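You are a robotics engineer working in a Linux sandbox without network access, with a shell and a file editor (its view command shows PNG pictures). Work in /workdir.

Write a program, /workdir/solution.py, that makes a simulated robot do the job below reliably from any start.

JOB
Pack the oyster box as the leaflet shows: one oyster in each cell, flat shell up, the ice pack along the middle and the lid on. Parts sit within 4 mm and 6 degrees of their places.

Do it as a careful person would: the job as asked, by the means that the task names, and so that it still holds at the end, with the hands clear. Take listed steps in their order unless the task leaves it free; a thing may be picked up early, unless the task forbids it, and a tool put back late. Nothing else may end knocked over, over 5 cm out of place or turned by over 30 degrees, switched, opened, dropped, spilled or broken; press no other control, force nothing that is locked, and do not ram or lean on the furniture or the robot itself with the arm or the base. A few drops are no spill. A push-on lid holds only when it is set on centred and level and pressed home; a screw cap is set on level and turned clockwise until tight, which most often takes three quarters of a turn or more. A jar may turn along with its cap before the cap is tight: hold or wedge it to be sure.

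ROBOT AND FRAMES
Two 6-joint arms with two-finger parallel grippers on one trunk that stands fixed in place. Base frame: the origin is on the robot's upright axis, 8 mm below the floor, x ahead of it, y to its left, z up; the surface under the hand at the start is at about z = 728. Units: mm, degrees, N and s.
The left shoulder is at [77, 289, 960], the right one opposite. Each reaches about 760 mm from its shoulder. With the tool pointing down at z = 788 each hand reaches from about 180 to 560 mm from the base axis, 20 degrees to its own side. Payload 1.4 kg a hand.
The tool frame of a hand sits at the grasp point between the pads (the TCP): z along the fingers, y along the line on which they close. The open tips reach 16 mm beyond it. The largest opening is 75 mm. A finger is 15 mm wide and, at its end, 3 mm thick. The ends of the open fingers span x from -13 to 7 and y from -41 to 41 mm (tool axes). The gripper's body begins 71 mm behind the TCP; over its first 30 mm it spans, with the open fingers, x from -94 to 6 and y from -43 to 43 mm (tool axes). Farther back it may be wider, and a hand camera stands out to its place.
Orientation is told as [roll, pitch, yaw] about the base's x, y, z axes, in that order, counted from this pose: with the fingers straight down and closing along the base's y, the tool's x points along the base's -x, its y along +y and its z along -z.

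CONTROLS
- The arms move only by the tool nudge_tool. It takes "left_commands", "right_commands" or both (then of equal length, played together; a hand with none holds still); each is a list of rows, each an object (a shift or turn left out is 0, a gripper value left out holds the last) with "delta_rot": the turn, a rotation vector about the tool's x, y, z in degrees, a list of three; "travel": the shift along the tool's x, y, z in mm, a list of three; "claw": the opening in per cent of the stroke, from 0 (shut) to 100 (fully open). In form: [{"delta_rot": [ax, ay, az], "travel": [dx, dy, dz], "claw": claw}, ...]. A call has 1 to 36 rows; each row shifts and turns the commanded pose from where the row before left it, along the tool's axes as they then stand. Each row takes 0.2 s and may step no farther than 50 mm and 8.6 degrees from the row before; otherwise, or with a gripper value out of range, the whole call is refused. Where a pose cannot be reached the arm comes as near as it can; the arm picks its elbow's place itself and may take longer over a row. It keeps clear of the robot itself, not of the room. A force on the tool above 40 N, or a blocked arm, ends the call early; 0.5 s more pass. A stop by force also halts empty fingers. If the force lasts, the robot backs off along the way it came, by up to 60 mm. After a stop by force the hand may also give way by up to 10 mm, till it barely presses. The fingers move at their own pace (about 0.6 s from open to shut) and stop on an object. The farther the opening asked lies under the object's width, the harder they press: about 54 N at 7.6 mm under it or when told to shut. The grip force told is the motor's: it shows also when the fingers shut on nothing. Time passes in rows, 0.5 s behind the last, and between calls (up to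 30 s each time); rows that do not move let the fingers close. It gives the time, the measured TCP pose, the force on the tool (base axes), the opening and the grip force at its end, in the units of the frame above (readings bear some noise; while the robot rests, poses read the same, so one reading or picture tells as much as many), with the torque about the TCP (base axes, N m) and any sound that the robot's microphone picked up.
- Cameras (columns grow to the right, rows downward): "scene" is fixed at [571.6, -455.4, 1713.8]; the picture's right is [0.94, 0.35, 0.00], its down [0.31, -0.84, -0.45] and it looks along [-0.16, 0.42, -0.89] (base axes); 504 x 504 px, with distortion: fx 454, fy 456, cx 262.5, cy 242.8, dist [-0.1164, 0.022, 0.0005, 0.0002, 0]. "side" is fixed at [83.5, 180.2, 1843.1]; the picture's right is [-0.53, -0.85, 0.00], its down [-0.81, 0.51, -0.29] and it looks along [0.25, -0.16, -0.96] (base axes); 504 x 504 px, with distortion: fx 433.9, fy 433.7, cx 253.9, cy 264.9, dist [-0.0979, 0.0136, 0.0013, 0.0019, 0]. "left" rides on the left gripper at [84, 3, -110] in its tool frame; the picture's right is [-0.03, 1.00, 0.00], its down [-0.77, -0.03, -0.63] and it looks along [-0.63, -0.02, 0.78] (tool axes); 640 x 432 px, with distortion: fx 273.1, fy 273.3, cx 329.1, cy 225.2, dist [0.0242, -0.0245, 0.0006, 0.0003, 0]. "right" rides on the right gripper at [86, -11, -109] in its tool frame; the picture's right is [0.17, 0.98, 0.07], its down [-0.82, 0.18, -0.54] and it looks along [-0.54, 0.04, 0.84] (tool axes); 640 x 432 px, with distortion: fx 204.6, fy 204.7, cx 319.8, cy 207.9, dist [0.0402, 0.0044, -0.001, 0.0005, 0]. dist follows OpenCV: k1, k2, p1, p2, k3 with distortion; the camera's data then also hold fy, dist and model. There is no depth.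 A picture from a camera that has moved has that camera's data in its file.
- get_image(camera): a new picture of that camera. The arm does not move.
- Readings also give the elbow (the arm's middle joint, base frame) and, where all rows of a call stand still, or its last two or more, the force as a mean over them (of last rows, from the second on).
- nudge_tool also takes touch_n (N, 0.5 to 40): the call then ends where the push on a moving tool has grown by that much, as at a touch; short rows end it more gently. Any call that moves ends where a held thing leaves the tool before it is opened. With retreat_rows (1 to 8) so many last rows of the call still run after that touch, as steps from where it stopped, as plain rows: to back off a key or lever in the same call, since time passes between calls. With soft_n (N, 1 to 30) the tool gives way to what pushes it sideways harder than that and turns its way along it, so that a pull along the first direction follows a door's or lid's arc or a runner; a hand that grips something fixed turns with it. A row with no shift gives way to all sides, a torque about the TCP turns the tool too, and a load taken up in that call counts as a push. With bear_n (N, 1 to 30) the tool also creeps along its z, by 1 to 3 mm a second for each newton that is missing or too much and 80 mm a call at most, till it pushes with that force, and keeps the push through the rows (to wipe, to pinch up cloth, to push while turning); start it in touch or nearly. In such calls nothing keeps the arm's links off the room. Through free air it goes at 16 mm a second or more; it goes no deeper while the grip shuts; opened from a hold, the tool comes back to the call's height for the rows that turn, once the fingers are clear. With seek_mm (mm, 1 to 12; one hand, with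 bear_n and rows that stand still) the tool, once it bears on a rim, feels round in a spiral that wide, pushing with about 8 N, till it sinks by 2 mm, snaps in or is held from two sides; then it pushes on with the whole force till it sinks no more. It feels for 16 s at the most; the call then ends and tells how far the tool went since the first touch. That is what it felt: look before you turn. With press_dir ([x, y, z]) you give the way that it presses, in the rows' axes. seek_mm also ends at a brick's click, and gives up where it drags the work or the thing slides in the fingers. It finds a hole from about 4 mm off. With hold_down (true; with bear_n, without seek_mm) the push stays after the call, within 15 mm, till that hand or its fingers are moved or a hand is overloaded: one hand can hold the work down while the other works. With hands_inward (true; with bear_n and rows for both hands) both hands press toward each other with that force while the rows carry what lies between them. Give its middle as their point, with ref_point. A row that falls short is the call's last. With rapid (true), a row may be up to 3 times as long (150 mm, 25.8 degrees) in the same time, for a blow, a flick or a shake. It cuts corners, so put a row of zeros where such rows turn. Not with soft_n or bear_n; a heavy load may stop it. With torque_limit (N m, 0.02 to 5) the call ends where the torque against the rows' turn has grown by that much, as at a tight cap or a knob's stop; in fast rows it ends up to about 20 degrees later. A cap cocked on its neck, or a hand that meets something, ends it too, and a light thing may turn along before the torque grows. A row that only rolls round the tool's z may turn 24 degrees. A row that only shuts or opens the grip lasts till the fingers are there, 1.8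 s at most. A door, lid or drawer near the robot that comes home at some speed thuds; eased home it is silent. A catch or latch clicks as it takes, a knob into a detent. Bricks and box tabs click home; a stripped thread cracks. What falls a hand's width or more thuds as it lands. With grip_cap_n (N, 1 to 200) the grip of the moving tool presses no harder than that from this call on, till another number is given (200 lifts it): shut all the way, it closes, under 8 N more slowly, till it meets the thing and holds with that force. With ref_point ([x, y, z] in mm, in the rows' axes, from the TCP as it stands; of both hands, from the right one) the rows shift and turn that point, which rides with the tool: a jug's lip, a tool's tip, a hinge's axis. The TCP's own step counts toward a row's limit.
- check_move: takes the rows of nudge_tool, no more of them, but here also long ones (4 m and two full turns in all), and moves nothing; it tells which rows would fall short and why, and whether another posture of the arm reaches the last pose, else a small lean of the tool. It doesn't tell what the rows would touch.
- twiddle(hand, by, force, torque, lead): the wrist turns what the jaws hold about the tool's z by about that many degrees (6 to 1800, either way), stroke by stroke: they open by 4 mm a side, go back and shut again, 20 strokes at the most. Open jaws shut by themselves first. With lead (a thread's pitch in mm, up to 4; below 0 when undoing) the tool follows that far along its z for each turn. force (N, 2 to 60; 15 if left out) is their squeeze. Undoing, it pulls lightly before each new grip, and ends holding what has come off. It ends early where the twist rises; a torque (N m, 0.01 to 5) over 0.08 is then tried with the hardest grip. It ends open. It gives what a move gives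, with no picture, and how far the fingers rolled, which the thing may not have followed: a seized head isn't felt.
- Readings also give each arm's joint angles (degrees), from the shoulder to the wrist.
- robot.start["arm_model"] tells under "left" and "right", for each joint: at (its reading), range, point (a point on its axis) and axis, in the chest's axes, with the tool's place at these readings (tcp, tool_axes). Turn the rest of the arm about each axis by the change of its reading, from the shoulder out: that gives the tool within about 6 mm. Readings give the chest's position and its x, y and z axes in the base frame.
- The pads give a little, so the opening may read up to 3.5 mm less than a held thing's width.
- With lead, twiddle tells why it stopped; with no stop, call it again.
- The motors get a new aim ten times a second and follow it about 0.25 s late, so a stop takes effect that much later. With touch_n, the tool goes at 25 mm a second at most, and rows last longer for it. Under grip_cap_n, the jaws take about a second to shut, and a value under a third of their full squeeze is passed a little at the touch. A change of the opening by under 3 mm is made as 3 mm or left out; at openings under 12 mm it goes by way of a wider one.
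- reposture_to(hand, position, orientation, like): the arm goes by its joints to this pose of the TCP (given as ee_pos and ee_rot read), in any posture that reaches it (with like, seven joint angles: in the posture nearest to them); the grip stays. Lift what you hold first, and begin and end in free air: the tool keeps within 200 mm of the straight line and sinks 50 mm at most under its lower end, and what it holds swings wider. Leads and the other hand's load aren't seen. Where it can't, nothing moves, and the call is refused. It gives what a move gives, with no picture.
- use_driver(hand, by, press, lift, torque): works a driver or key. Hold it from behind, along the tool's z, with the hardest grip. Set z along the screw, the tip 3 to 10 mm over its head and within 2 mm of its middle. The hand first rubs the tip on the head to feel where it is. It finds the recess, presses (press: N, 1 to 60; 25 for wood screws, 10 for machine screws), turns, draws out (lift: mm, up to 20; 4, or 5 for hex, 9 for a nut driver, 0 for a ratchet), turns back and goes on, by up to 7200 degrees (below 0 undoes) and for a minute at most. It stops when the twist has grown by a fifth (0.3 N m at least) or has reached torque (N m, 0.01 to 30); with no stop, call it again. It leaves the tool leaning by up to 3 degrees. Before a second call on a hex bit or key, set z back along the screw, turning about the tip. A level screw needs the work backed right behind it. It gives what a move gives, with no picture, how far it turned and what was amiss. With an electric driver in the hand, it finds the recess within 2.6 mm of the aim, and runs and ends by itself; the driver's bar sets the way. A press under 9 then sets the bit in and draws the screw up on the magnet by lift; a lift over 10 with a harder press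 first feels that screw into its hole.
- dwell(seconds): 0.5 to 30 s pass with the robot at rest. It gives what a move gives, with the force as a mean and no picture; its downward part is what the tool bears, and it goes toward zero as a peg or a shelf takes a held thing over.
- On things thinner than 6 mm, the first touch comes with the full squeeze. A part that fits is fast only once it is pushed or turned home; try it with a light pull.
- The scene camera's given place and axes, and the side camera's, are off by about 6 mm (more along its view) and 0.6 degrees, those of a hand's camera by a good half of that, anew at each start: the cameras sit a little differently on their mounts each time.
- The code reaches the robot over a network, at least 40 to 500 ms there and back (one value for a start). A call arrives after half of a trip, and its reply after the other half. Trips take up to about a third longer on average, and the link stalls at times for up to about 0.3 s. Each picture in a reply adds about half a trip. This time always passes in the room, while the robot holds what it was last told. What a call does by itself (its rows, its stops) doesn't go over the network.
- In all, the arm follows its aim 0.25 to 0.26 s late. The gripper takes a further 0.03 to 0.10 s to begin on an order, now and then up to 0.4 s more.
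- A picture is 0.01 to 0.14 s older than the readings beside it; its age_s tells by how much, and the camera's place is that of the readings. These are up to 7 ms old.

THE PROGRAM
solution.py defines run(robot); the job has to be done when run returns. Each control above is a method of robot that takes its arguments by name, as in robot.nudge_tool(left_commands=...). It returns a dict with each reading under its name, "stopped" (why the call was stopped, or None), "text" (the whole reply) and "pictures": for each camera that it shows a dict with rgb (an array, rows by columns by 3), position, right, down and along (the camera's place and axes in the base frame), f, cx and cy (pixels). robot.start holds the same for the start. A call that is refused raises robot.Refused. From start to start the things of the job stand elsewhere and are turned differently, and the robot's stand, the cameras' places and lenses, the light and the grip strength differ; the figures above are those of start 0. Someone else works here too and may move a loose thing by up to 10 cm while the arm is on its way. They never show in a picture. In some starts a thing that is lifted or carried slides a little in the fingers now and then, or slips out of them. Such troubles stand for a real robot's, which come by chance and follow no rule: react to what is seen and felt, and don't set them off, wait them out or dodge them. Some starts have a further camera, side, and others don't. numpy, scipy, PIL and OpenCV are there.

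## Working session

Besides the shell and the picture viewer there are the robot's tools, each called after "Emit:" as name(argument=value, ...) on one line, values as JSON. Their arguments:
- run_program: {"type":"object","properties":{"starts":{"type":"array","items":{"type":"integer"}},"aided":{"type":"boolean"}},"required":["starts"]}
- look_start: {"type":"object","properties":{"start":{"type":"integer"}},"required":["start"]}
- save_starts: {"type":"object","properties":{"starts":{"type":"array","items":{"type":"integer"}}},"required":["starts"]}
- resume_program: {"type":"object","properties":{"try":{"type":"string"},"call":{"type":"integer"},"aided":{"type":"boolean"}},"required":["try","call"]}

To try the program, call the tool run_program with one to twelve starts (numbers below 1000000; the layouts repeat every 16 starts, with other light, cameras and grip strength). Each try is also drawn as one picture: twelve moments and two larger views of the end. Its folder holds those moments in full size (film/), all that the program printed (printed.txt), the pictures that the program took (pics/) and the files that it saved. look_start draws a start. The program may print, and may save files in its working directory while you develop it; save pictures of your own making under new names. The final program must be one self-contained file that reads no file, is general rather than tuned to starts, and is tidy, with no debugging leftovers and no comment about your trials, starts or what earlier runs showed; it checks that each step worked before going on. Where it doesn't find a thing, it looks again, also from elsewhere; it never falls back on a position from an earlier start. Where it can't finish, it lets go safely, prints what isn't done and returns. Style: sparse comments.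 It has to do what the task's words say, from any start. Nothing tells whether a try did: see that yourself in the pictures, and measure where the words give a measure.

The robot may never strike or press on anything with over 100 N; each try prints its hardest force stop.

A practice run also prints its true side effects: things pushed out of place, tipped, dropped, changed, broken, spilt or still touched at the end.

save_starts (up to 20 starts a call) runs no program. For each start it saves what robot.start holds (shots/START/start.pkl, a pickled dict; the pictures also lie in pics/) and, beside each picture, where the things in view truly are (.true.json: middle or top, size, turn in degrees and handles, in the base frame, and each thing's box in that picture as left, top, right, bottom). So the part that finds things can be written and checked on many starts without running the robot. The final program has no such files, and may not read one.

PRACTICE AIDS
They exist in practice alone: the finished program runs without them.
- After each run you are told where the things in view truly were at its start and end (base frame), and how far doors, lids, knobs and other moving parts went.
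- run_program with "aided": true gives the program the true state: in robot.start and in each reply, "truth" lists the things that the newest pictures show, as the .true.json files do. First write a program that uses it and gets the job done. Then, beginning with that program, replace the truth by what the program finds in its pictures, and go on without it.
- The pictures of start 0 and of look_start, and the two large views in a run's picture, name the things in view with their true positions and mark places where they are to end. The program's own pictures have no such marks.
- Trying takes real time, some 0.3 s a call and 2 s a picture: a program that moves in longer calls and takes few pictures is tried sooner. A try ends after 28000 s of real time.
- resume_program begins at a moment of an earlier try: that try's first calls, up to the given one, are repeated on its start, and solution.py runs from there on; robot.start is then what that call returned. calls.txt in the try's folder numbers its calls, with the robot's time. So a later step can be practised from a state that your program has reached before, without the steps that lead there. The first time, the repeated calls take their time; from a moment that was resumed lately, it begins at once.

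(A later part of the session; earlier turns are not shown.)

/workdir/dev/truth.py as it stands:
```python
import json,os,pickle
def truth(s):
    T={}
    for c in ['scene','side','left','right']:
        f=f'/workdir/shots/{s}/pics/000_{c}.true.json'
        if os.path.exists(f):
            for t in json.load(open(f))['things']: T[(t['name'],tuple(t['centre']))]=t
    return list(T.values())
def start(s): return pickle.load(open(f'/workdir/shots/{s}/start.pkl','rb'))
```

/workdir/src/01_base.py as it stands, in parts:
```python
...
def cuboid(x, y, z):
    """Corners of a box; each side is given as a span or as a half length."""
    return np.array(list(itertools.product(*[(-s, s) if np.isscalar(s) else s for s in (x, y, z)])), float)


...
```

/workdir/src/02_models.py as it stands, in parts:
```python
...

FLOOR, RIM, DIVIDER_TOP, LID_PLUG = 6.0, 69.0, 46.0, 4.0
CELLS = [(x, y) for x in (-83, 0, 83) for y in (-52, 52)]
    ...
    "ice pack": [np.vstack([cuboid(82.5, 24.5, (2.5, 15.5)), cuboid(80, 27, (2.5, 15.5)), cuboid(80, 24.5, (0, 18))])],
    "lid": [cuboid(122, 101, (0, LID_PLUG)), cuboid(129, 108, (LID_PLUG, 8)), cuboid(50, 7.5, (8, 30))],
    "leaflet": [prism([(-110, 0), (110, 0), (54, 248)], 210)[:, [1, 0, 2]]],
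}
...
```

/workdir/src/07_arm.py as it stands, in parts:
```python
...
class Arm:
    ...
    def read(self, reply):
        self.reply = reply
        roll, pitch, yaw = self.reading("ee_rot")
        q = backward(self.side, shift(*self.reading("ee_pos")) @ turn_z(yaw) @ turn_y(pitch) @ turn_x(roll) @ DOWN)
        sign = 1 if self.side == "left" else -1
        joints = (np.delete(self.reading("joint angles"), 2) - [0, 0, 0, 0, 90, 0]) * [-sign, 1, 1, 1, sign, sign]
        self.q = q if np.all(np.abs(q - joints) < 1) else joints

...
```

```bash
cd /workdir && cat src/03_view.py src/04_fit.py
```

```text
# ---------------------------------------------------------------- pictures

PIXEL = 1 / 230
TABLE_GREEN = 95


def camera_pose(picture):
    pose = shift(*picture["position"])
    pose[:3, :3] = Rotation.from_matrix(np.c_[picture["right"], picture["down"], picture["along"]]).as_matrix()
    return pose


def sample(image, pixels):
    """Bilinear values of an image at (column, row) positions of any shape."""
    flat = pixels.reshape(-1, 2).astype(np.float32)
    padded = np.zeros((len(flat) // 1024 + 1, 1024, 2), np.float32)
    padded.reshape(-1, 2)[:len(flat)] = flat
    values = cv2.remap(image, padded, None, cv2.INTER_LINEAR, borderMode=cv2.BORDER_REPLICATE)
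    return values.reshape((-1,) + image.shape[2:])[:len(flat)].reshape(pixels.shape[:-1] + image.shape[2:])


def hidden(eye, points, solids):
    result = np.zeros(len(points), bool)
    for solid in solids:
        back = inverse(solid.pose)
        result[~result] = solid.shape.hides(apply(back, eye), apply(back, points[~result]))
    return result


class View:
    """A picture with its camera."""

    def __init__(self, picture):
        self.rgb, self.pose = np.ascontiguousarray(picture["rgb"]), camera_pose(picture)
        self.focal = np.array([picture["f"], picture.get("fy", picture["f"])])
        self.centre = np.array([picture["cx"], picture["cy"]])
        self.distortion = np.array(picture.get("dist", [0.0] * 5), float)
        self.size = np.array(self.rgb.shape[1::-1])
        self.free = np.ones(self.size[::-1] // 4 + 1, bool)
        self.arm = self.q = self.lag = None

    @property
    def eye(self):
        return self.pose[:3, 3]

    def project(self, points):
        local = (points - self.eye) @ self.pose[:3, :3]
        depth = np.maximum(local[..., 2], 1e-3)
        x, y = np.clip(local[..., 0] / depth, -9, 9), np.clip(local[..., 1] / depth, -9, 9)
        k1, k2, p1, p2, k3 = self.distortion
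        r2 = np.minimum(x * x + y * y, 3.0)
        gain = 1 + r2 * (k1 + r2 * (k2 + r2 * k3))
        return np.stack([x * gain + 2 * p1 * x * y + p2 * (r2 + 2 * x * x),
                         y * gain + 2 * p2 * x * y + p1 * (r2 + 2 * y * y)], -1) * self.focal + self.centre

    def rays(self, pixels):
        """Unit directions in the camera's own axes."""
        matrix = np.array([[self.focal[0], 0, self.centre[0]], [0, self.focal[1], self.centre[1]], [0, 0, 1]])
        flat = cv2.undistortPointsIter(np.array(pixels, float).reshape(-1, 1, 2), matrix, self.distortion,
                                       None, None, (3, 30, 1e-6)).reshape(-1, 2)
        return unit(np.c_[flat, np.ones(len(flat))])

    def mask(self, solids, margin=1):
        """Leaves out the pixels that these solids cover."""
        grid = np.indices(self.free.shape).reshape(2, -1).T[:, ::-1] * 4 + 1.5
        far = apply(self.pose, 3000 * self.rays(grid))
        covered = hidden(self.eye, far, solids).reshape(self.free.shape).astype(np.uint8)
        self.free = cv2.dilate(covered, np.ones((2 * margin + 1,) * 2)) == 0

    def contains(self, pixels):
        inside = np.all((pixels > 3) & (pixels < self.size - 4), axis=-1)
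        inside &= np.sum(((pixels - self.centre) / self.focal) ** 2, -1) < 2.25
        cells = (pixels * inside[..., None] // 4).astype(int)
        return inside & self.free[cells[..., 1], cells[..., 0]]

    def sees(self, points, solids):
        seen = self.contains(self.project(points))
        seen[seen] = ~hidden(self.eye, points[seen], solids)
        return seen

    def slopes(self, points, normals):
        """How far each point's picture moves along its normal per mm of the point."""
        here = self.project(points)
        return np.stack([np.sum((self.project(points + 0.1 * e) - here) * normals, 1) * 10 for e in np.eye(3)], 1)


# ---------------------------------------------------------------- fitting shapes to edges

def ramp(value, zero, one):
    return np.clip((value - zero) / (one - zero), 0, 1)


def likeness(kind, colour):
    """How well colours suit a kind of thing, from 0 to 1."""
    red, green, blue = np.moveaxis(colour.astype(np.float32) + 8, -1, 0)
    warmth = np.log(red / blue)
    if kind == "fingers":
        return 0.6 + 0.4 * ramp(np.maximum(red, blue), 130, 80)
    if kind == "table":
        return ramp(warmth, -0.15, -0.35) * ramp(green, 1.6 * TABLE_GREEN, 1.35 * TABLE_GREEN)
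    if kind == "ice pack":
        return ramp(warmth, -0.1, -0.3) * ramp(green, 0.9 * TABLE_GREEN, 1.55 * TABLE_GREEN)
    if kind == "ice":
        return ramp(np.abs(warmth - 0.03), 0.4, 0.25) * ramp(blue, 85, 115)
    if kind == "oyster":
        return ramp(warmth, -0.1, 0.15) * ramp(np.log(red / green), 0.32, 0.2) * ramp(blue, 165, 110)
    if kind in ("block", "leaflet"):
        return ramp(warmth, -0.4, -0.1)
    return ramp(warmth, -0.1, 0.4)


class Edges:
    """The edge points of a part that a view can see."""

    def __init__(self, view, part, scene):
        shape = part.shape
        toward = unit(apply(inverse(part.pose), view.eye) - shape.points)
        first, second = (np.sum(toward * normal, 1) for normal in shape.faces)
        outline = first * second < 0
        chosen = np.flatnonzero(outline | (shape.sharp & (first > 0.05) & (second > 0.05)))
        lifted = apply(part.pose, shape.points[chosen] + 0.6 * toward[chosen])
        chosen = chosen[view.sees(lifted, [part] + [other for other in scene if other is not part])]
        self.view, self.part, self.local, self.outline = view, part, shape.points[chosen], outline[chosen]
        self.points = apply(part.pose, self.local)
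        self.pixels = view.project(self.points)
        along = view.project(apply(part.pose, self.local + shape.tangents[chosen])) - self.pixels
        self.length = np.clip(np.linalg.norm(along, axis=1), 0, 1.5)
        self.along = unit(along)
        outward = view.project(apply(part.pose, self.local + sum(n[chosen] for n in shape.faces))) - self.pixels
        normals = self.along[:, ::-1] * [1, -1]
        self.normals = normals * np.where(np.sum(normals * outward, 1) < 0, -1, 1)[:, None]
        self.slopes = view.slopes(self.points, self.normals)
        self.offsets = self.weights = np.zeros((0, 5))

    def search(self, reach):
        """Finds the strongest colour steps across each edge point, up to this many mm away."""
        if not len(self.points):
            return self
        half = int(np.clip(reach * np.linalg.norm(self.slopes, axis=1).max(), 2, 40)) + 3
        steps = np.arange(-half, half + 0.1, 0.5)
        grid = self.pixels[:, None] + steps[:, None] * self.normals[:, None]
        image = self.view.rgb.astype(np.float32)
        colour = sum(sample(image, grid + k * self.along[:, None]) for k in (-1.5, -0.5, 0.5, 1.5)) / 4
        change = np.linalg.norm(gaussian_filter1d(colour, 1.2, axis=1, order=1), axis=2)
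        change *= 200 / (colour.max(2) + 60)
        before, after = np.roll(change, 1, 1), np.roll(change, -1, 1)
        peak = (change > before) & (change >= after) & self.view.contains(grid) & (np.abs(steps) <= half - 2)
        suits = likeness(self.part.kind, colour)
        inner, outer = np.roll(suits, 3, 1), np.roll(suits, -3, 1)
        fitting = np.where(self.outline[:, None], inner * np.clip(0.5 + inner - outer, 0, 1), 0.5 * inner * outer)
        strength = peak * fitting * change ** 2 / (change ** 2 + 16)
        best = np.argsort(-strength, 1)[:, :5]
        refined = steps + 0.25 * (after - before) / np.maximum(2 * change - before - after, 1e-6) * peak
        self.offsets, self.weights = np.take_along_axis(refined, best, 1), np.take_along_axis(strength, best, 1)
        return self

    def jacobian(self, frame):
        """Pixels along the normals per unit of a twist in this frame."""
        slopes = self.slopes @ frame[:3, :3]
        return np.c_[slopes, np.cross(apply(inverse(frame), self.points), slopes) * DEG]

    def nearest(self, width):
        return nearest_steps(self.offsets, self.weights, np.zeros(len(self.offsets)), width)


def nearest_steps(offsets, weights, moved, width):
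    votes = weights * np.exp(-0.5 * np.minimum(((offsets - moved[..., None]) / width) ** 2, 60))
    return offsets[np.arange(len(offsets)), votes.argmax(-1)], votes.max(-1)


def best_twist(edges, frame, spread, guess, tries):
    """The twist in a frame that puts the most edge points on colour steps, given a prior around guess."""
    jacobian = np.vstack([e.jacobian(frame) for e in edges]) * spread
    offsets, weights = np.vstack([e.offsets for e in edges]), np.vstack([e.weights * e.length[:, None] for e in edges])
    stride = len(offsets) * tries // 24000 + 1
    jacobian, offsets, weights = jacobian[::stride], offsets[::stride], weights[::stride] * stride
    centre = guess / spread
    x = np.zeros((tries, 6))
    x[1:] = centre + np.random.default_rng(0).normal(size=(tries - 1, 6))
    widest = max(1.5, 0.4 * np.sqrt(np.mean(np.sum(jacobian ** 2, 1)))) if tries > 1 else 1.2
    for width in np.geomspace(widest, 0.7, 8):
        target, votes = nearest_steps(offsets, weights, x @ jacobian.T, width)
        weighted = jacobian.T * (votes / width ** 2)[:, None]
        x = np.linalg.solve(weighted @ jacobian + np.eye(6), weighted @ target[..., None] + centre[:, None])[..., 0]
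    votes = nearest_steps(offsets, weights, x @ jacobian.T, 0.9)[1]
    return x[np.argmax(votes.sum(1) - 0.7 * np.sum((x - centre) ** 2, 1))] * spread


Fit = namedtuple("Fit", "share length")


def support(part, views, scene):
    """The share of the part's visible outline that lies on colour steps, and that outline's length in points."""
    edges = [Edges(view, part, scene).search(3) for view in views]
    votes = np.concatenate([e.nearest(2.2 if part.kind == "oyster" else 1.3)[1][e.outline] for e in edges])
    length = np.concatenate([e.length[e.outline] for e in edges])
    return Fit(float(np.minimum(4 * votes, 1) @ length / (length.sum() + 2)), float(length.sum()))


def align(part, views, scene, spread, tries=40):
    """Moves the part onto its edges in the views; spread is the doubt about its pose, in its own axes."""
    spread, prior = np.array(spread, float), part.pose
    reach = 2.5 * (spread[:3].max() + spread[3:].max() * DEG * part.shape.radius * 0.7)
    for count, distance in ((tries, reach), (1, 3)):
        edges = [Edges(view, part, scene).search(distance) for view in views]
        if sum(len(e.points) for e in edges) < 8:
            return Fit(0.0, 0.0)
        part.pose = part.pose @ from_twist(
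            best_twist(edges, part.pose, spread, to_twist(inverse(part.pose) @ prior), count))
    return support(part, views, scene)


def register(view, parts, scene, spread, tries=30):
    """Corrects the view's camera pose so that parts of known pose lie on their edges."""
    spread, prior = np.array(spread, float), view.pose
    reach = 2.5 * (spread[2] + spread[3] * DEG * np.linalg.norm(parts[0].middle - view.eye))
    for count, distance in ((tries, reach), (1, 3)):
        edges = [Edges(view, part, scene).search(distance) for part in parts]
        if sum(len(e.points) for e in edges) >= 20:
            twist = best_twist(edges, view.pose, spread, to_twist(inverse(prior) @ view.pose), count)
            view.pose = view.pose @ inverse(from_twist(twist))


def edge_equations(views, parts, scene, width):
    """Normal equations for a twist of each view and for a twist and a growth in per cent of each part."""
    size = 6 * len(views) + 7 * len(parts)
    matrix, vector = np.zeros((size, size)), np.zeros(size)
    for (i, view), (j, part) in itertools.product(enumerate(views), enumerate(parts)):
        edges = Edges(view, part, scene).search(3 * width)
        offsets, votes = edges.nearest(width)
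        growth = np.sum(edges.slopes * (edges.points - part.pose[:3, 3]), 1) / 100
        jacobian = np.c_[-edges.jacobian(view.pose), edges.jacobian(part.pose), growth]
        weighted = jacobian.T * votes * edges.length / width ** 2
        index = np.r_[6 * i + np.arange(6), 6 * len(views) + 7 * j + np.arange(7)]
        matrix[np.ix_(index, index)] += weighted @ jacobian
        vector[index] += weighted @ offsets
    return matrix, vector
```

```bash
cd /workdir && cat src/05_calibrate.py src/06_search.py src/07_arm.py
```

```text
# ---------------------------------------------------------------- calibrating the arms from their own pictures

def trim_camera(arm, views):
    """Finds where the camera really sits, from the outline of the open fingers, and how bright it is."""
    lens = copy(arm.lens)
    lens.rgb, lens.pose = np.median([view.rgb for view in views], 0), arm.stated_mount
    register(lens, [Part("fingers", 1.0, np.eye(4))], [], (2.3, 2.3, 4.4, 0.15, 0.15, 0.2), 80)
    pixels = np.vstack([view.rgb[:200:4, ::4].reshape(-1, 3) for view in views]).astype(float)
    arm.mount, arm.brightness = lens.pose, (TABLE_GREEN - 8) / np.median(pixels[pixels[:, 2] > 1.45 * pixels[:, 0], 1])
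    lens.mask([Solid(hand_shape(STROKE), np.eye(4))], 3)
    for view in views:
        view.rgb, view.free = cv2.convertScaleAbs(view.rgb, alpha=arm.brightness), lens.free


def matched_rays(views):
    """For each feature found in two views: their numbers and the ray to it in each."""
    sift = cv2.SIFT_create(contrastThreshold=0.02, enable_precise_upscale=True)
    features, matches = [], []
    for view in views:
        points, descriptors = sift.detectAndCompute(cv2.cvtColor(view.rgb, cv2.COLOR_RGB2GRAY), None)
        pixels = np.array([point.pt for point in points])
        usable = view.contains(pixels)
        descriptors = np.sqrt(descriptors / (descriptors.sum(1, keepdims=True) + 1e-6))
        features.append((view.rays(pixels)[usable], descriptors[usable]))
    for i, j in itertools.combinations(range(len(views)), 2):
        similarity = features[i][1] @ features[j][1].T
        if min(similarity.shape) < 12 or np.linalg.norm(views[i].eye - views[j].eye) < 20:
            continue
        partner = similarity.argmax(1)
        second, first = np.sort(np.partition(similarity, -2)[:, -2:]).T
        good = (1 - first < 0.64 * (1 - second)) & (similarity.argmax(0)[partner] == np.arange(len(partner)))
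        if good.sum() < 12:
            continue
        a, b = features[i][0][good], features[j][0][partner[good]]
        agree = cv2.findEssentialMat(a[:, :2] / a[:, 2:], b[:, :2] / b[:, 2:], np.eye(3), cv2.USAC_FAST, 0.99,
                                     PIXEL, 300)[1]
        if agree is not None and agree.sum() >= 12:
            agree = agree[:, 0] > 0
            matches.append((np.full(agree.sum(), i), np.full(agree.sum(), j), a[agree], b[agree]))
    return [np.concatenate(column) for column in zip(*matches)]


def feature_equations(views, matches, width):
    """Normal equations for the twists of the views that make matched rays meet."""
    i, j, a, b = matches
    poses = np.array([view.pose for view in views])
    axes, baseline = poses[:, :3, :3], poses[j, :3, 3] - poses[i, :3, 3]
    a, b = np.einsum("nij,nj->ni", axes[i], a), np.einsum("nij,nj->ni", axes[j], b)
    size = PIXEL * np.sqrt(np.sum(np.cross(baseline, a) ** 2 + np.cross(baseline, b) ** 2, 1, keepdims=True))
    miss = np.sum(baseline * np.cross(a, b), 1, keepdims=True) / size
    by_place = np.cross(a, b) / size - miss * baseline / np.sum(baseline ** 2, 1, keepdims=True)
    blocks = ((i, -by_place), (i, np.cross(a, np.cross(b, baseline)) * DEG / size),
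              (j, by_place), (j, np.cross(b, np.cross(baseline, a)) * DEG / size))
    weight = 0.5 / width / (1 + (miss / width) ** 2)
    values = weight * np.hstack([np.einsum("ni,nij->nj", block, axes[k]) for k, block in blocks])
    columns = np.c_[6 * i[:, None] + np.arange(6), 6 * j[:, None] + np.arange(6)]
    jacobian = csr_matrix((values.ravel(), columns.ravel(), 12 * np.arange(len(i) + 1)), (len(i), 6 * len(views)))
    return (jacobian.T @ jacobian).toarray(), -jacobian.T @ (weight * miss)[:, 0]


class Calibration:
    """Adjusts the arms' errors until their pictures agree with each other and with the things' shapes."""

    def __init__(self, arms, views):
        self.arms, self.views, self.matches = arms, views, matched_rays(views)
        self.wobble = np.zeros((len(views), 6))
        self.place_views()

    def camera(self, k, errors):
        view = self.views[k]
        return true_links(view.arm.side, errors, view.q, view.lag)[-1] @ view.arm.mount @ from_twist(self.wobble[k])

    def place_views(self):
        for k, view in enumerate(self.views):
            view.pose = self.camera(k, view.arm.errors)

    def influence(self):
        """Twists of the views per unit of each arm's errors and of each view's own wobble."""
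        by_errors = np.zeros((len(self.views), 6, 2, 24))
        for k, view in enumerate(self.views):
            for n, nudge in enumerate(0.01 * np.eye(24).reshape(24, 4, 6)):
                m = inverse(view.pose) @ self.camera(k, view.arm.errors + nudge)
                by_errors[k, :, self.arms.index(view.arm), n] = 100 * np.r_[m[:3, 3], m[[2, 0, 1], [1, 2, 0]] / DEG]
        return np.c_[by_errors.reshape(-1, 48), np.eye(self.wobble.size)]

    def step(self, width, table=None, parts=()):
        """One round; the parts stand level on the table, whose height and scale are adjusted too."""
        count = self.wobble.size
        matrix, vector = edge_equations(self.views, parts, table.parts if parts else [], 1.5 * width)
        feature_matrix, feature_vector = feature_equations(self.views, self.matches, width)
        matrix[:count, :count] += feature_matrix
        vector[:count] += feature_vector
        shared = np.vstack([np.zeros((count, 2))] + [np.eye(7)[:, [2, 6]]] * len(parts))
        influence = np.c_[block_diag(self.influence(), *[np.eye(7)[:, [0, 1, 5]]] * len(parts)), shared]
        loose = np.zeros(3 * len(parts) + 2)
        now = np.r_[np.ravel([arm.errors - ERROR_MEAN for arm in self.arms]), self.wobble.ravel(), loose]
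        spread = np.r_[np.ravel([ERROR_SPREAD] * 2), np.tile(np.repeat([0.3, 0.06], 3), len(self.views)), loose + 20]
        change = np.linalg.solve(influence.T @ matrix @ influence + np.diag(spread ** -2),
                                 influence.T @ vector - now / spread ** 2)
        for arm, errors in zip(self.arms, change[:48].reshape(2, 4, 6)):
            arm.errors = arm.errors + errors
        self.wobble += change[48:48 + count].reshape(-1, 6)
        self.place_views()
        for part, (x, y, yaw) in zip(parts, change[48 + count:-2].reshape(-1, 3)):
            part.pose = part.pose @ shift(x, y) @ turn_z(yaw)
        if parts:
            table.resize(table.height + change[-2], table.scale * (1 + change[-1] / 100))


# ---------------------------------------------------------------- finding things

class Area:
    """A grid over a piece of the table."""

    def __init__(self, low, high, step=3.0):
        self.low, self.step = np.array(low[:2], float), step
        self.grid = np.dstack(np.meshgrid(*[np.arange(a, b, step) for a, b in zip(low[:2], high)], indexing="ij"))

    def colours(self, views, kind, height, screens=(), beyond=0.0):
        """How well each point at this height looks like the kind from all sides; NaN where it is not seen."""
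        points = np.c_[self.grid.reshape(-1, 2), np.full(self.grid.size // 2, height)]
        total, count = np.zeros((2, len(points)))
        for view in views:
            pixels = view.project(points)
            seen = view.contains(pixels)
            seen[seen] = ~hidden(view.eye, points[seen] + beyond * (points[seen] - view.eye), screens)
            total[seen] += (0.1 + 0.9 * likeness(kind, sample(view.rgb, pixels[seen]))) ** -0.5
            count += seen
        return np.where(count > 0, (count / np.maximum(total, 1)) ** 2, np.nan).reshape(self.grid.shape[:2])

    def likely_poses(self, part, views, scene, count):
        """Poses, as high and as tilted as the part's own, at which its footprint suits the colours best."""
        start = shift(*-part.middle[:2]) @ part.pose
        corners = apply(start, part.shape.corners)
        radii = np.linalg.norm(corners[:, :2], axis=1)
        height = corners[np.argmax(radii + 0.01 * corners[:, 2]), 2] - 2
        colours = self.colours(views, part.kind, height, scene, 0.5 if "divider" in part.kind else 0)
        colours = np.nan_to_num(colours - 0.5).astype(np.float32)
        half = int((radii.max() + 16) / self.step)
        cells = (np.indices((2 * half + 1,) * 2).transpose(1, 2, 0) - half) * self.step
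        best, best_yaw = np.full(colours.shape, -1.0), np.zeros(colours.shape)
        for yaw in np.arange(0, 360 if part.kind == "oyster" else 180, 1.5 * self.step / radii.max() / DEG):
            sides = ConvexHull(apply(turn_z(yaw), corners)[:, :2]).equations
            distance = np.max(cells @ sides[:, :2].T + sides[:, 2], -1)
            inside, around = (distance < 0) & (distance > -20), (distance > 3) & (distance < 13)
            score = cv2.filter2D(colours, -1, inside / inside.sum() - 0.7 * around / around.sum(), borderType=0)
            best, best_yaw = np.maximum(score, best), np.where(score > best, yaw, best_yaw)
        poses = []
        for _ in range(count):
            cell = np.unravel_index(best.argmax(), best.shape)
            poses.append(shift(*self.grid[cell]) @ turn_z(best_yaw[cell]) @ start)
            away = (self.grid - self.grid[cell]) @ turn_z(best_yaw[cell])[:2, :2]
            best[np.all(np.abs(away) < np.maximum(0.3 * np.ptp(corners[:, :2], axis=0), 12), -1)] = -1
        return poses


def best_fit(part, poses, views, scene, spread, tries=24):
    """Tries the part at each pose; gives the twin that fits best, and its fit."""
    best = part, Fit(0.0, 0.0)
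    for pose in poses:
        twin = part.at(pose)
        fit = align(twin, views, scene, spread, tries)
        if merit(fit) > merit(best[1]) and all(twin.clearance(other) > -4 for other in scene):
            best = twin, fit
    return best


def merit(fit):
    return fit.share * fit.length / (fit.length + 20)


class Table:
    """What is known of the things."""

    def __init__(self):
        self.height, self.scale, self.parts = 720.0, 1.0, []

    def resize(self, height, scale):
        for part in self.parts:
            part.pose = shift(z=height - self.height) @ part.pose
            part.resize(scale)
        self.height, self.scale = height, scale

    def new(self, kind, level=0.0):
        return Part(kind, self.scale, shift(z=self.height + level * self.scale))


# ---------------------------------------------------------------- moving an arm

class Arm:
    """One arm: its readings, the aim that its motors were last given, and its calibration."""

    def __init__(self, robot, side):
        self.robot, self.side = robot, side
        self.errors, self.bias, self.brightness = ERROR_MEAN.astype(float), np.array([0, -0.35, 0, 0, 0, 0]), 1.0
        self.q = self.reply = self.load = self.held = None
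        self.read(robot.start)
        self.aim = self.q
        self.lens = View(robot.start["pictures"][side])
        self.stated_mount = self.mount = inverse(forward(side, self.q)) @ self.lens.pose
        self.camera_shape = camera_shape(self.mount[:3, 3])

    def read(self, reply):
        self.reply = reply
        roll, pitch, yaw = self.reading("ee_rot")
        q = backward(self.side, shift(*self.reading("ee_pos")) @ turn_z(yaw) @ turn_y(pitch) @ turn_x(roll) @ DOWN)
        sign = 1 if self.side == "left" else -1
        joints = (np.delete(self.reading("joint angles"), 2) - [0, 0, 0, 0, 90, 0]) * [-sign, 1, 1, 1, sign, sign]
        self.q = q if np.all(np.abs(q - joints) < 1) else joints

    def reading(self, name):
        return self.reply[f"{self.side}_{name}"]

    @property
    def gap(self):
        return self.reading("finger_gap")

    @property
    def lag(self):
        return np.clip(self.aim - self.q, -3 * STICTION, 3 * STICTION)

    @property
    def pose(self):
        return self.pose_at(self.q, self.lag)

    def pose_at(self, q, lag=None):
        return true_links(self.side, self.errors, q, self.bias if lag is None else lag)[-1]

    def solve(self, pose):
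        """The motor readings at which the hand truly has this pose."""
        stated = pose
        for _ in range(5):
            q = backward(self.side, stated)
            if np.isnan(q).any():
                break
            stated = stated @ inverse(self.pose_at(q)) @ pose
        return q

    def solids(self, q=None, gap=None):
        """Upper arm, forearm, wrist, hand and camera."""
        links = true_links(self.side, self.errors, *((self.q, self.lag) if q is None else (q, self.bias)))
        hand = hand_shape(int(np.clip(round(self.gap if gap is None else gap), 0, STROKE)))
        shapes = UPPER_ARM_SHAPE, FOREARM_SHAPE, WRIST_SHAPE, hand, self.camera_shape
        return [Solid(shape, pose) for shape, pose in zip(shapes, links + links[-1:])]

    def resync(self):
        """Makes the aim known again by setting it to where the arm stands."""
        self.aim = self.q
        self.read(self.robot.reposture_to(hand=self.side, position=list(self.reading("ee_pos")),
                                          orientation=list(self.reading("ee_rot"))))

    def fine_steps(self, a, b):
        distance, angle = difference(forward(self.side, a), forward(self.side, b))
        return [b] if distance < 48 and angle < 8.4 else self.fine_steps(a, (a + b) / 2) + self.fine_steps((a + b) / 2, b)

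    def send(self, path, gap=None, **options):
        path = [q for a, b in zip([self.aim, *path], path) for q in self.fine_steps(a, b)]
        for first in range(0, len(path), 36):
            piece = path[first:first + 36]
            poses = [forward(self.side, q) for q in [self.aim] + piece]
            twists = [to_twist(inverse(a) @ b).tolist() for a, b in zip(poses, poses[1:])]
            rows = [{"travel": twist[:3], "delta_rot": twist[3:]} for twist in twists]
            if gap is not None:
                rows[0]["claw"] = float(np.clip(100 * gap / STROKE, 0, 100))
            self.read(self.robot.nudge_tool(**{f"{self.side}_commands": rows}, **options))
            self.aim = piece[-1]
            if self.reply["stopped"] or "short" in self.reply["text"]:
                reason = self.reply["stopped"] or "it fell short"
                self.resync()
                raise Trouble(f"the {self.side} arm was stopped: {reason}")

    def travel(self, waypoints, step=40.0, still=0, gap=None):
        """Moves through these joint angles, easing in and out."""
        path, here = [], self.aim
        for goal in waypoints:
            count = 2
            while True:
                share = np.arange(count + 1) / count
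                leg = [here + (goal - here) * s for s in share - 0.08 * np.sin(2 * np.pi * share)]
                poses = [forward(self.side, q) for q in leg]
                if np.all(np.max([difference(a, b) for a, b in zip(poses, poses[1:])], 0) < (step, 8.3)):
                    break
                count += 1 + count // 8
            path, here = path + leg[1:], goal
        self.send(path + [here] * still, gap)

    def shiver(self, path, amplitudes):
        """Follows a path with a slight tremor, which keeps the joints from sticking."""
        tremor = STICTION * [1, 1, -1, 1, 1, 1]
        rows = [q + self.bias + (-1) ** k * a * tremor for k, (q, a) in enumerate(zip(path, amplitudes))]
        self.send(rows + [path[-1] + self.bias] * 2)

    def settle(self, q, tolerance=0.8, amplitude=2.0, rounds=4):
        """Brings the arm, in free air, accurately to these readings."""
        for _ in range(rounds):
            self.shiver([q] * 8, np.linspace(amplitude, 0.6, 8))
            distance, angle = difference(self.pose, self.pose_at(q))
            if distance < tolerance and angle < 0.5 * tolerance:
                break
            self.bias = np.clip(self.bias + 0.7 * (q - self.q), -STICTION, STICTION)

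    def picture(self):
        view = View(self.robot.get_image(camera=self.side)["pictures"][self.side])
        q = backward(self.side, view.pose @ inverse(self.stated_mount))
        if np.all(np.abs(q - self.q) < 3):
            self.q = q
        view.arm, view.q, view.lag, view.pose = self, self.q, self.lag, self.pose @ self.mount
        view.rgb = cv2.convertScaleAbs(view.rgb, alpha=self.brightness)
        return view
```

```bash
cd /workdir && cat dev/off.py dev/hooks.py dev/x_survey.py dev/x_fric.py dev/t_cal.py dev/t_find.py dev/t_find2.py dev/shapefit.py dev/build.py dev/mont.py
```

```text
"""offline helpers: exec all of src, load surveys"""
import glob,pickle,sys,os,time,types
for _f in sorted(glob.glob('/workdir/src/*.py')):exec(compile(open(_f).read(),_f,'exec'))
np.set_printoptions(precision=2,suppress=True,linewidth=200)
from truth import start,truth
from mont import mont
def survey(s):
    D,st=pickle.load(open(glob.glob(f'/workdir/runs/00[78]_start{s}/survey.pkl')[0],'rb'))
    r=types.SimpleNamespace(start=st);arms=[Arm(r,h) for h in SHOULDER];V=[]
    for d in D:
        v=View.__new__(View);v.__dict__.update(d);v.arm=arms[d['arm']=='right'];V.append(v)
    return arms,V
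def draw(v,pts,sc=1,col=(0,255,0),im=None):
    if im is None:
        im=v.rgb[...,::-1].astype(np.uint8).copy();m=~v.free.repeat(4,0).repeat(4,1)[:im.shape[0],:im.shape[1]];im[m]=im[m]*.7+(0,0,40)
        im=cv2.resize(im,None,fx=sc,fy=sc,interpolation=cv2.INTER_CUBIC if sc>1 else cv2.INTER_AREA)
    if len(pts):
      px=v.project(pts)
      for p in px[np.abs(px).max(1)<2000]:cv2.circle(im,tuple(int(x) for x in((p+.5)*sc*16-8)),8,col,-1,cv2.LINE_AA,4)
    return im
def show(v,parts,sc=1):return draw(v,np.vstack([Edges(v,p,parts).points for p in parts]),sc)
def rect(v,T,xr,yr,res):
    X,Y=np.meshgrid(np.arange(xr[0],xr[1],res),np.arange(yr[1],yr[0],-res))
    px=v.project(apply(T,np.stack([X,Y,0*X],-1)));im=sample(v.rgb,px)[...,::-1].copy();im[~v.contains(px)]=0
    return im
def crop(v,part,scene,n=240,pad=1.25,dots=True):
    px=v.project(apply(part.pose,part.shape.corners));c=(px.max(0)+px.min(0))/2;sc=n/min(np.ptp(px,axis=0).max()*pad,700)
    M=np.array([[sc,0,n/2-sc*c[0]],[0,sc,n/2-sc*c[1]]]);im=cv2.warpAffine(draw(v,[]),M,(n,n),flags=cv2.INTER_CUBIC)
    if dots:
      for p in Edges(v,part,scene).pixels:cv2.circle(im,tuple(int(x) for x in(M@[*p,1])*16),10,(0,255,0),-1,cv2.LINE_AA,4)
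    return im
KIND={'oyster box':'box','cupped oyster':'oyster','box lid':'lid','divider block':'block'}
def true_parts(s):
    out={}
    for s2 in(s%16,s%16+16):
        for t in truth(s2):
            k=KIND.get(t['name'],t['name'])
            if not any(np.linalg.norm(p[:2,3]-t['centre'][:2])<8 for p in out.get(k,[])):out.setdefault(k,[]).append(shift(*t['centre'][:2],t['foot_top_z'][0])@turn_z(t['yaw']+(90 if k=='oyster' else 0)))
            if k=='box':out['k']=(t['size'][0]+t['size'][1])/474
    return out


# ---- dev hooks
import pickle as _pickle, time as _time
np.set_printoptions(precision=2, suppress=True, linewidth=200)
_out = open('out.txt', 'w')
def P(*a): print(*a, file=_out, flush=True)
class Spy:
    def __init__(s, robot):
        s.r = robot; s.start = robot.start; s.Refused = robot.Refused; s.n = 0; s.f = open('texts.txt', 'w'); s.truth = robot.start.get('truth'); s.t = 0
    def __getstate__(s): return {}
    def __getattr__(s, name):
        if name.startswith('__'): raise AttributeError(name)
        def call(**k):
            t = _time.time(); r = getattr(s.r, name)(**k); s.n += 1; s.t = r.get('time_s', s.t)
            if r.get('truth'): s.truth = r['truth']
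            print(s.n, name, {a: len(b) if 'commands' in a else b for a, b in k.items()}, 'real %.1f' % (_time.time() - t), r['text'].replace('\n', ' | '), file=s.f, flush=True)
            return r
        return call
SURVEY=[(300,150,980,0,0,0),(420,130,930,0,-20,-10),(380,160,900,0,0,-100),(400,420,880,-15,0,-90),(350,520,900,-15,-15,-25),(330,520,900,0,-10,20),(300,500,930,0,0,120),(400,350,900,15,0,100),(450,380,900,0,-25,0),(320,350,900,0,8,0),(430,250,870,20,-5,-30),(350,120,900,10,0,65)]
def run(robot):
    robot=Spy(robot);arms=[Arm(robot,h) for h in SHOULDER];V=[]
    for a in arms:a.resync()
    park=lambda a:np.array([25 if a.side=='left' else -25,10,90,70,0,0.])
    arms[1].travel([park(arms[1])])
    for a in arms:
        for x,y,z,r,p,w in SURVEY:
            if a.side=='right':y,r,w=80-.8*y-60,-r,-w
            q=backward(a.side,shift(x,y,z)@turn_z(w)@turn_y(p)@turn_x(r)@DOWN)
            P(a.side,q,joint_room(q))
            if np.isnan(q).any():continue
            a.travel([np.clip(q,JOINT_LOW,JOINT_HIGH)],still=4);V.append(a.picture())
        a.travel([park(a)])
    for a in arms:a.robot=None;a.reply={k:v for k,v in a.reply.items() if k!='pictures'}
    _pickle.dump(([dict(v.__dict__,arm=v.arm.side) for v in V],robot.start),open('survey.pkl','wb'))
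    for a in arms:a.robot=robot
    rng=np.random.default_rng(int(abs(robot.start['left_ee_pos'][0])*10));L=[]
    lf=[t for t in robot.start['truth'] if t['name']=='leaflet']
    if lf:
        t=lf[0];leaf=Part('leaflet',1,shift(*t['centre'][:2],t['foot_top_z'][0])@turn_z(t['yaw']));c=apply(leaf.pose,[157,6,160]);n=leaf.pose[:3,:3]@[0,-.81,.58];best=None
        for _ in range(6000):
            a=arms[rng.integers(2)];d=rng.uniform(120,260);e=unit(n+rng.normal(size=3)*.3);z=-e;x=unit(np.cross(z,rng.normal(size=3)))
            C=shift(*(c+e*d));C[:3,:3]=np.c_[x,np.cross(z,x),z];q=backward(a.side,C@turn_x(-22)@inverse(a.mount))
            if joint_room(q)>0 and (best is None or d/(e@n)<best[0]) and min(s.clearance(leaf,60) for s in a.solids(q))>45 and forward(a.side,q)[2,3]>880:best=d/(e@n),a,q
        if best:
            _,a,q=best;P('leaf',best);a.travel([q+[0,-15,0,0,0,0],q],still=3);cv2.imwrite('panel.png',a.picture().rgb[...,::-1]);a.travel([q+[0,-15,0,0,0,0],park(a)])
    a=arms[0];S=STICTION
    for k in range(3):
        T=shift([300,400,500][k],rng.uniform(200,400),900)@turn_z(rng.uniform(-60,60))@turn_y(-15)@DOWN
        if k==2:T=shift(470,300,900)@turn_y(-5)@DOWN
        q=backward('left',T);a.travel([q])
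        for rep in range(12):
            d=rng.choice([-1,1],6);n=[3,6][rep%2];st=[0,2][rep//2%2]
            c0=q-2*d*S;c1=q+.75*d*S
            a.send([c0,c0]+list(np.linspace(c0,c1,n+1)[1:])+[c1]*st);L.append(('A',k,d,n,st,q,a.aim,a.q))
        for rep in range(2):
            q1=backward('left',shift(z=-30)@T);d=np.where(q1>q-1e-6,1,-1);c0=q-2*d*S;c1=q+.75*d*S
            a.send([c0,c0]+list(np.linspace(c0,c1,5)[1:]));P('hover',to_twist(shift(*T[:3,3]*-1)@forward('left',a.q)@inverse(T)@shift(*T[:3,3])),a.aim-a.q,q1-q)
            for j in range(4):
                Ts=[shift(z=-12*j-12*(i+1)/(2+2*rep))@T for i in range(2+2*rep)]
                a.send([backward('left',X)+.75*d*S for X in Ts]);X=Ts[-1];P('  down',to_twist(shift(*X[:3,3]*-1)@forward('left',a.q)@inverse(X)@shift(*X[:3,3])),a.aim-a.q)
    _pickle.dump(L,open('fric.pkl','wb'))
def run(robot):
    robot=Spy(robot);arms=[Arm(robot,h) for h in SHOULDER];V=[]
    for a in arms:a.resync()
    park=lambda a:np.array([25 if a.side=='left' else -25,10,90,70,0,0.])
    arms[1].travel([park(arms[1])])
    rng=np.random.default_rng(1);L=[]
    a=arms[0];S=STICTION
    for k in range(3):
        T=shift([300,400,500][k],rng.uniform(200,400),900)@turn_z(rng.uniform(-60,60))@turn_y(-15)@DOWN
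        if k==2:T=shift(470,300,900)@turn_y(-5)@DOWN
        q=backward('left',T);a.travel([q])
        for rep in range(12):
            d=rng.choice([-1,1],6);n=[3,6][rep%2];st=[0,2][rep//2%2]
            c0=q-2*d*S;c1=q+.75*d*S
            a.send([c0,c0]+list(np.linspace(c0,c1,n+1)[1:])+[c1]*st);L.append(('A',k,d,n,st,q,a.aim,a.q))
        for rep in range(2):
            q1=backward('left',shift(z=-30)@T);d=np.where(q1>q-1e-6,1,-1);c0=q-2*d*S;c1=q+.75*d*S
            a.send([c0,c0]+list(np.linspace(c0,c1,5)[1:]));P('hover',to_twist(shift(*T[:3,3]*-1)@forward('left',a.q)@inverse(T)@shift(*T[:3,3])),a.aim-a.q,q1-q)
            for j in range(4):
                Ts=[shift(z=-12*j-12*(i+1)/(2+2*rep))@T for i in range(2+2*rep)]
                a.send([backward('left',X)+.75*d*S for X in Ts]);X=Ts[-1];P('  down',to_twist(shift(*X[:3,3]*-1)@forward('left',a.q)@inverse(X)@shift(*X[:3,3])),a.aim-a.q)
    _pickle.dump(L,open('fric.pkl','wb'))
from off import *
for s in map(int,sys.argv[1:]):
    t=time.time();arms,V=survey(s)
    for a in arms:trim_camera(a,[v for v in V if v.arm is a])
    t1=time.time();C=Calibration(arms,V);t2=time.time()
    for w in(20,12,8,4,2,1,.7,.5,.5):C.step(w)
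    print(s,'n',len(C.matches[0]),'t %.1f %.1f %.1f'%(t1-t,t2-t1,time.time()-t2),'wob',C.wobble.std(0),[round(a.brightness,2) for a in arms],[to_twist(inverse(a.stated_mount)@a.mount)[:3] for a in arms],np.sort(np.bincount(np.r_[C.matches[0],C.matches[1]],minlength=24))[:4],flush=True)
    for a in arms:a.robot=a.reply=None
    pickle.dump(C,open(f'/tmp/C{s}.pkl','wb'))
from off import *
FLAT=lambda d,a,z=.01:(d,d,z,.01,.01,a)
for s in map(int,sys.argv[1:]):
    C=pickle.load(open(f'/tmp/C{s}.pkl','rb'));V=C.views;T=true_parts(s);tb=Table();A=Area((0,-520),(950,800));t=time.time()
    def rep(p,f):
        d=min([(np.linalg.norm(X[:2,3]-p.pose[:2,3]),p.pose[:3,3]-X[:3,3],wrap(yaw_of(p.pose)-yaw_of(X),180)) for X in T.get(p.kind,[np.eye(4)])],key=lambda x:x[0])
        print(s,p.kind,'%.2f %4.0f'%f,d[1],'%.1f'%d[2],'t %.1f'%(time.time()-t))
    R=[(best_fit(Part('box',k),Area((0,-520),(950,800),5).likely_poses(Part('box',k,shift(z=720)),V,[],2),V,[],(6,6,8,.5,.5,2)),k) for k in(.91,.94,.97,1,1.03,1.06)]
    (p,f),k=max(R,key=lambda r:merit(r[0][1]));p.pose=shift(*p.pose[:3,3])@turn_z(yaw_of(p.pose));tb.height=p.pose[2,3];tb.scale=k;tb.parts.append(p)
    for w in(2,1.5,1,.7):C.step(w,tb,tb.parts)
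    for kind in('lid','ice pack'):
        p=tb.new(kind);p,f=best_fit(p,A.likely_poses(p,V,tb.parts,2),V,tb.parts,FLAT(4,2));tb.parts.append(p)
    for w in(2,1.5,1,.7,.6,.6):C.step(w,tb,tb.parts)
    for p in tb.parts:rep(p,support(p,V,tb.parts))
    print('   k',k,round(tb.scale,3),round(T['k'],3),C.wobble.std(0),flush=True)
    pickle.dump((C,tb),open(f'/tmp/D{s}.pkl','wb'))
from off import *
FLAT=lambda d,a,z=.01:(d,d,z,.01,.01,a)
ims=[]
for s in map(int,sys.argv[1:]):
    C,tb=pickle.load(open(f'/tmp/D{s}.pkl','rb'));tb.resize(tb.height,tb.scale);V=C.views;T=true_parts(s);A=Area((0,-520),(950,800));t=time.time()
    B=T['box'][0];G=B@turn_z(180*round((yaw_of(tb.parts[0].pose)-yaw_of(B))/180))@inverse(tb.parts[0].pose)
    def rep(p,f):
        Q=G@p.pose
        d=min([(np.linalg.norm(X[:2,3]-Q[:2,3]),(inverse(X)@Q)[:3,3],wrap(yaw_of(Q)-yaw_of(X),360 if p.kind=='oyster' else 180)) for X in T.get(p.kind,[np.eye(4)])],key=lambda x:x[0])
        print(s,p.kind,'%.2f %4.0f'%f,d[1],'%.1f'%d[2],'z %.1f t %.1f'%((p.pose[2,3]-tb.height)/tb.scale,time.time()-t),flush=True)
    p=tb.new('oyster',10);R=[best_fit(p,[X,X@turn_z(180)],V,tb.parts,FLAT(3,8,1.5)) for X in A.likely_poses(p,V,tb.parts,8)]
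    for p,f in R:rep(p,f)
    tb.parts+=[p for p,f in R[:6]]
    pickle.dump((C,tb),open(f'/tmp/E{s}.pkl','wb'))
from off import *
def edge_shift(e,pieces0,pieces1):
    """motion of the edge points when the vertices move (same topology)"""
    A=np.vstack(pieces0);B=np.vstack(pieces1)
    if not hasattr(e,'bary'):
        I,J=[],[];o=0
        for p in pieces0:
            h=ConvexHull(p)
            for s in h.simplices:
                for a,b in((0,1),(1,2),(0,2)):I.append(o+s[a]);J.append(o+s[b])
            o+=len(p)
        I=np.array(I);J=np.array(J);d=A[J]-A[I]
        t=np.clip(((e.local[:,None]-A[I])*d).sum(2)/(d*d).sum(1),0,1)
        k=np.linalg.norm(A[I]+t[...,None]*d-e.local[:,None],axis=2).argmin(1) if len(e.local) else np.zeros(0,int)
        e.bary=I[k],J[k],t[np.arange(len(k)),k][:,None]
    i,j,t=e.bary;D=B-A
    return ((D[i]*(1-t)+D[j]*t)@e.part.pose[:3,:3].T*e.slopes).sum(1)
def shapefit(kind,fn,p0,sp,data,widths,spread=None,R=None):
    p0=np.array(p0,float);p=p0.copy();sp=np.array(sp,float)*np.ones(len(p))
    for w in widths:
        H=np.diag(sp**-2.) if R is None else np.diag(sp**-2.)+R;g=H@(p0-p);sh=[]
        for V,tb in data:
            k=tb.scale;f=lambda p:[x*k for x in fn(p)];S=Shape(f(p),3);P0=f(p);PD=[f(p+d) for d in np.eye(len(p))]
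            for part in tb.parts:
                if part.kind!=kind:continue
                part.shape=S;W=[v for v in V if np.linalg.norm(v.eye-part.middle)<450]
                sh.append(align(part,W,tb.parts,spread or(1,1,.01,.01,.01,.5),1).share)
                for v in W:
                    e=Edges(v,part,tb.parts).search(3*w)
                    if not len(e.points):continue
                    t,wt=e.nearest(w);wt=wt*e.length/w**2
                    J=np.array([edge_shift(e,P0,d) for d in PD]).T;H+=J.T*wt@J;g+=J.T*wt@t
        p=p+np.linalg.solve(H,g);print(w,p if len(p)<20 else '',np.mean(sh),flush=True)
    return p
def load(ss,n='D'):return [(C.views,tb) for C,tb in(pickle.load(open(f'/tmp/{n}{s}.pkl','rb')) for s in ss)]
import sys,glob
s=''.join(open(f).read() for f in sorted(glob.glob('/workdir/src/*.py')))
for f in sys.argv[1:]:s+='\n'+open(f'/workdir/dev/{f}.py').read()
compile(s,'solution.py','exec');open('/workdir/solution.py','w').write(s)
import sys,cv2,numpy as np
def mont(files,out,cols=2,scale=1.0):
    ims=[cv2.imread(f) if isinstance(f,str) else f for f in files]
    ims=[cv2.resize(i,None,fx=scale,fy=scale,interpolation=cv2.INTER_CUBIC if scale>1 else cv2.INTER_AREA) for i in ims]
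    h=max(i.shape[0] for i in ims);w=max(i.shape[1] for i in ims)
    rows=(len(ims)+cols-1)//cols
    M=np.zeros((rows*h,cols*w,3),np.uint8)
    for k,i in enumerate(ims):
        M[k//cols*h:k//cols*h+i.shape[0],k%cols*w:k%cols*w+i.shape[1]]=i
    cv2.imwrite(out,M)
if __name__=='__main__':
    mont(sys.argv[4:],sys.argv[1],int(sys.argv[2]),float(sys.argv[3]))
```

View /workdir/start0/pics/000_scene.png

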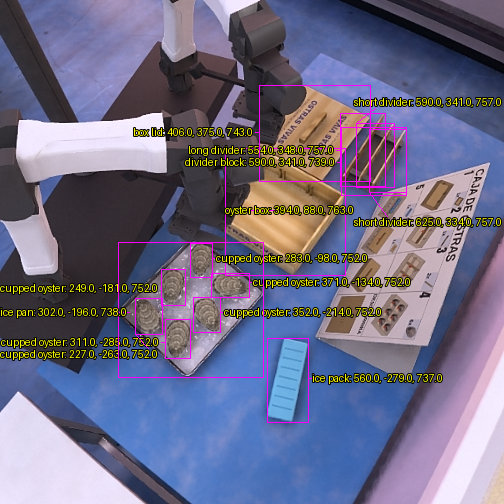

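```bash
cd /workdir && export OMP_NUM_THREADS=1 OPENBLAS_NUM_THREADS=1 && python3 - <<'E'
import re
p='src/02_models.py';s=open(p).read()
s=s.replace("FLOOR, RIM, DIVIDER_TOP, LID_PLUG = 6.0, 69.0, 46.0, 4.0","FLOOR, RIM, DIVIDER_TOP, LID_PLUG = 6.0, 68.7, 46.0, 5.0")
s=s.replace("cuboid(129, 108, (LID_PLUG, 8)), cuboid(50, 7.5, (8, 30))]","cuboid(129, 108, (LID_PLUG, 8.6)), cuboid(59.3, 7.7, (8.6, 25))]")
s=s.replace("(54, 248)]","(68, 248)]")
open(p,'w').write(s)
E
ls /tmp/*.pkl | head -50; cd dev; python3 - <<'E'
from off import *
for s in (16,18,24,28,29,31):
    print(s)
    for t in truth(s):
        if t['name'] in('long divider','short divider','divider block','leaflet','ice pan','box lid') or s==16:print('  ',t['name'],np.round(t['centre'],1),np.round(t['size'],1),t['yaw'],t['foot_top_z'],{k:v for k,v in t.items() if k not in('name','centre','size','yaw','foot_top_z','box')} if s==16 else '')
E
```

```text
/tmp/C16.pkl
/tmp/C17.pkl
/tmp/C18.pkl
/tmp/C19.pkl
/tmp/C20.pkl
/tmp/C21.pkl
/tmp/C22.pkl
/tmp/C23.pkl
/tmp/C24.pkl
/tmp/C25.pkl
/tmp/C26.pkl
/tmp/C27.pkl
/tmp/C28.pkl
/tmp/C29.pkl
/tmp/C30.pkl
/tmp/C31.pkl
/tmp/D16.pkl
/tmp/D17.pkl
/tmp/D18.pkl
/tmp/D19.pkl
/tmp/D20.pkl
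/tmp/D21.pkl
/tmp/D22.pkl
/tmp/D23.pkl
/tmp/D24.pkl
/tmp/D25.pkl
/tmp/D26.pkl
/tmp/D27.pkl
/tmp/D28.pkl
/tmp/D29.pkl
/tmp/D30.pkl
/tmp/D31.pkl
/tmp/E16.pkl
/tmp/E17.pkl
/tmp/E22.pkl
/tmp/E29.pkl
/tmp/c_006_start6.pkl
/tmp/g6.pkl
/tmp/m_004_start0.pkl
/tmp/m_004_start4.pkl
/tmp/m_004_start6.pkl
/tmp/m_004_start8.pkl
/tmp/m_005_start15.pkl
/tmp/m_005_start9.pkl
/tmp/p_004_start0.pkl
/tmp/p_004_start6.pkl
/tmp/p_005_start15.pkl
/tmp/p_005_start9.pkl
16
   oyster box [394.  88. 763.] [261. 218.  70.] 166.0 [728.0, 798.0] {'tilt': 0}
   long divider [554. 348. 757.] [247.   4.  40.] -101.0 [736.0, 777.0] {'tilt': 0}
   short divider [590. 341. 757.] [204.   4.  40.] 79.0 [736.0, 777.0] {'tilt': 0}
   short divider [625. 334. 757.] [204.   4.  40.] 79.0 [736.0, 777.0] {'tilt': 0}
   cupped oyster [ 371. -134.  752.] [52. 83. 27.] 101.0 [739.0, 766.0] {'tilt': 0}
   cupped oyster [ 352. -214.  752.] [52. 83. 27.] 51.0 [739.0, 766.0] {'tilt': 0}
   cupped oyster [ 311. -285.  752.] [52. 83. 27.] 19.0 [739.0, 766.0] {'tilt': 0}
   cupped oyster [283. -98. 752.] [52. 83. 27.] 19.0 [739.0, 766.0] {'tilt': 0}
   cupped oyster [ 249. -181.  752.] [52. 83. 27.] 19.0 [739.0, 766.0] {'tilt': 0}
   cupped oyster [ 227. -263.  752.] [52. 83. 27.] -131.0 [739.0, 766.0] {'tilt': 0}
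   ice pack [ 560. -279.  737.] [167.  55.  18.] 97.0 [728.0, 746.0] {'tilt': 0}
   box lid [406. 375. 743.] [261. 218.  30.] -104.0 [728.0, 759.0] {'tilt': 0}
   ice pan [ 302. -196.  738.] [259. 224.  19.] -110.0 [728.0, 747.0] {'tilt': 0}
   divider block [590. 341. 739.] [202.  95.  21.] -101.0 [728.0, 750.0] {'tilt': 0}
18
   long divider [624. 442. 747.] [239.   4.  39.] -92.0 [728.0, 767.0] 
   short divider [672. 441. 755.] [197.   4.  39.] 88.0 [736.0, 775.0] 
   short divider [708. 439. 755.] [197.   4.  39.] 88.0 [736.0, 775.0] 
   box lid [464. 415. 742.] [252. 211.  29.] -81.0 [728.0, 757.0] 
   ice pan [ 393. -201.  737.] [287. 228.  19.] -103.0 [728.0, 747.0] 
   divider block [672. 441. 738.] [196.  92.  21.] -92.0 [728.0, 748.0] 
24
   long divider [460. 364. 738.] [229.   4.  38.] -83.0 [719.0, 756.0] 
   short divider [492. 383. 738.] [190.   4.  38.] 96.0 [719.0, 756.0] 
   short divider [525. 387. 738.] [190.   4.  38.] 96.0 [719.0, 756.0] 
   box lid [286. 390. 725.] [242. 203.  28.] -83.0 [711.0, 739.0] 
   ice pan [ 387. -194.  721.] [261. 254.  19.] -82.0 [711.0, 730.0] 
28
   long divider [460. 588. 756.] [232.   4.  38.] -107.0 [737.0, 775.0] 
   short divider [501. 582. 756.] [192.   4.  38.] 67.0 [737.0, 775.0] 
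   short divider [533. 569. 756.] [192.   4.  38.] 67.0 [737.0, 775.0] 
   box lid [235. 552. 743.] [245. 205.  29.] -87.0 [729.0, 758.0] 
   ice pan [ 402. -105.  738.] [283. 253.  18.] -83.0 [729.0, 747.0] 
   divider block [501. 582. 739.] [190.  89.  20.] -113.0 [729.0, 749.0] 
29
   long divider [317. 570. 740.] [232.   4.  38.] -80.0 [721.0, 759.0] 
   short divider [371. 572. 748.] [192.   4.  38.] 103.0 [729.0, 767.0] 
   short divider [405. 580. 748.] [192.   4.  38.] 103.0 [729.0, 767.0] 
   box lid [171. 579. 735.] [245. 205.  28.] -81.0 [721.0, 749.0] 
   ice pan [385. -90. 730.] [261. 249.  18.] -68.0 [721.0, 739.0] 
   divider block [371. 572. 731.] [190.  89.  20.] -77.0 [721.0, 741.0] 
   leaflet [668. 237. 845.] [420. 219. 248.] -72.0 [721.0, 969.0] 
31
   long divider [387. 578. 740.] [231.   4.  38.] -102.0 [721.0, 759.0] 
   short divider [425. 559. 740.] [191.   4.  38.] 83.0 [721.0, 759.0] 
   short divider [458. 555. 740.] [191.   4.  38.] 83.0 [721.0, 759.0] 
   box lid [208. 511. 728.] [244. 204.  28.] -72.0 [713.0, 742.0] 
   leaflet [605. 198. 838.] [420. 219. 248.] -77.0 [713.0, 962.0] 
   ice pan [350. -62. 722.] [297. 240.  18.] -78.0 [713.0, 731.0] 
   divider block [425. 559. 723.] [189.  89.  20.] -97.0 [713.0, 733.0] 
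```

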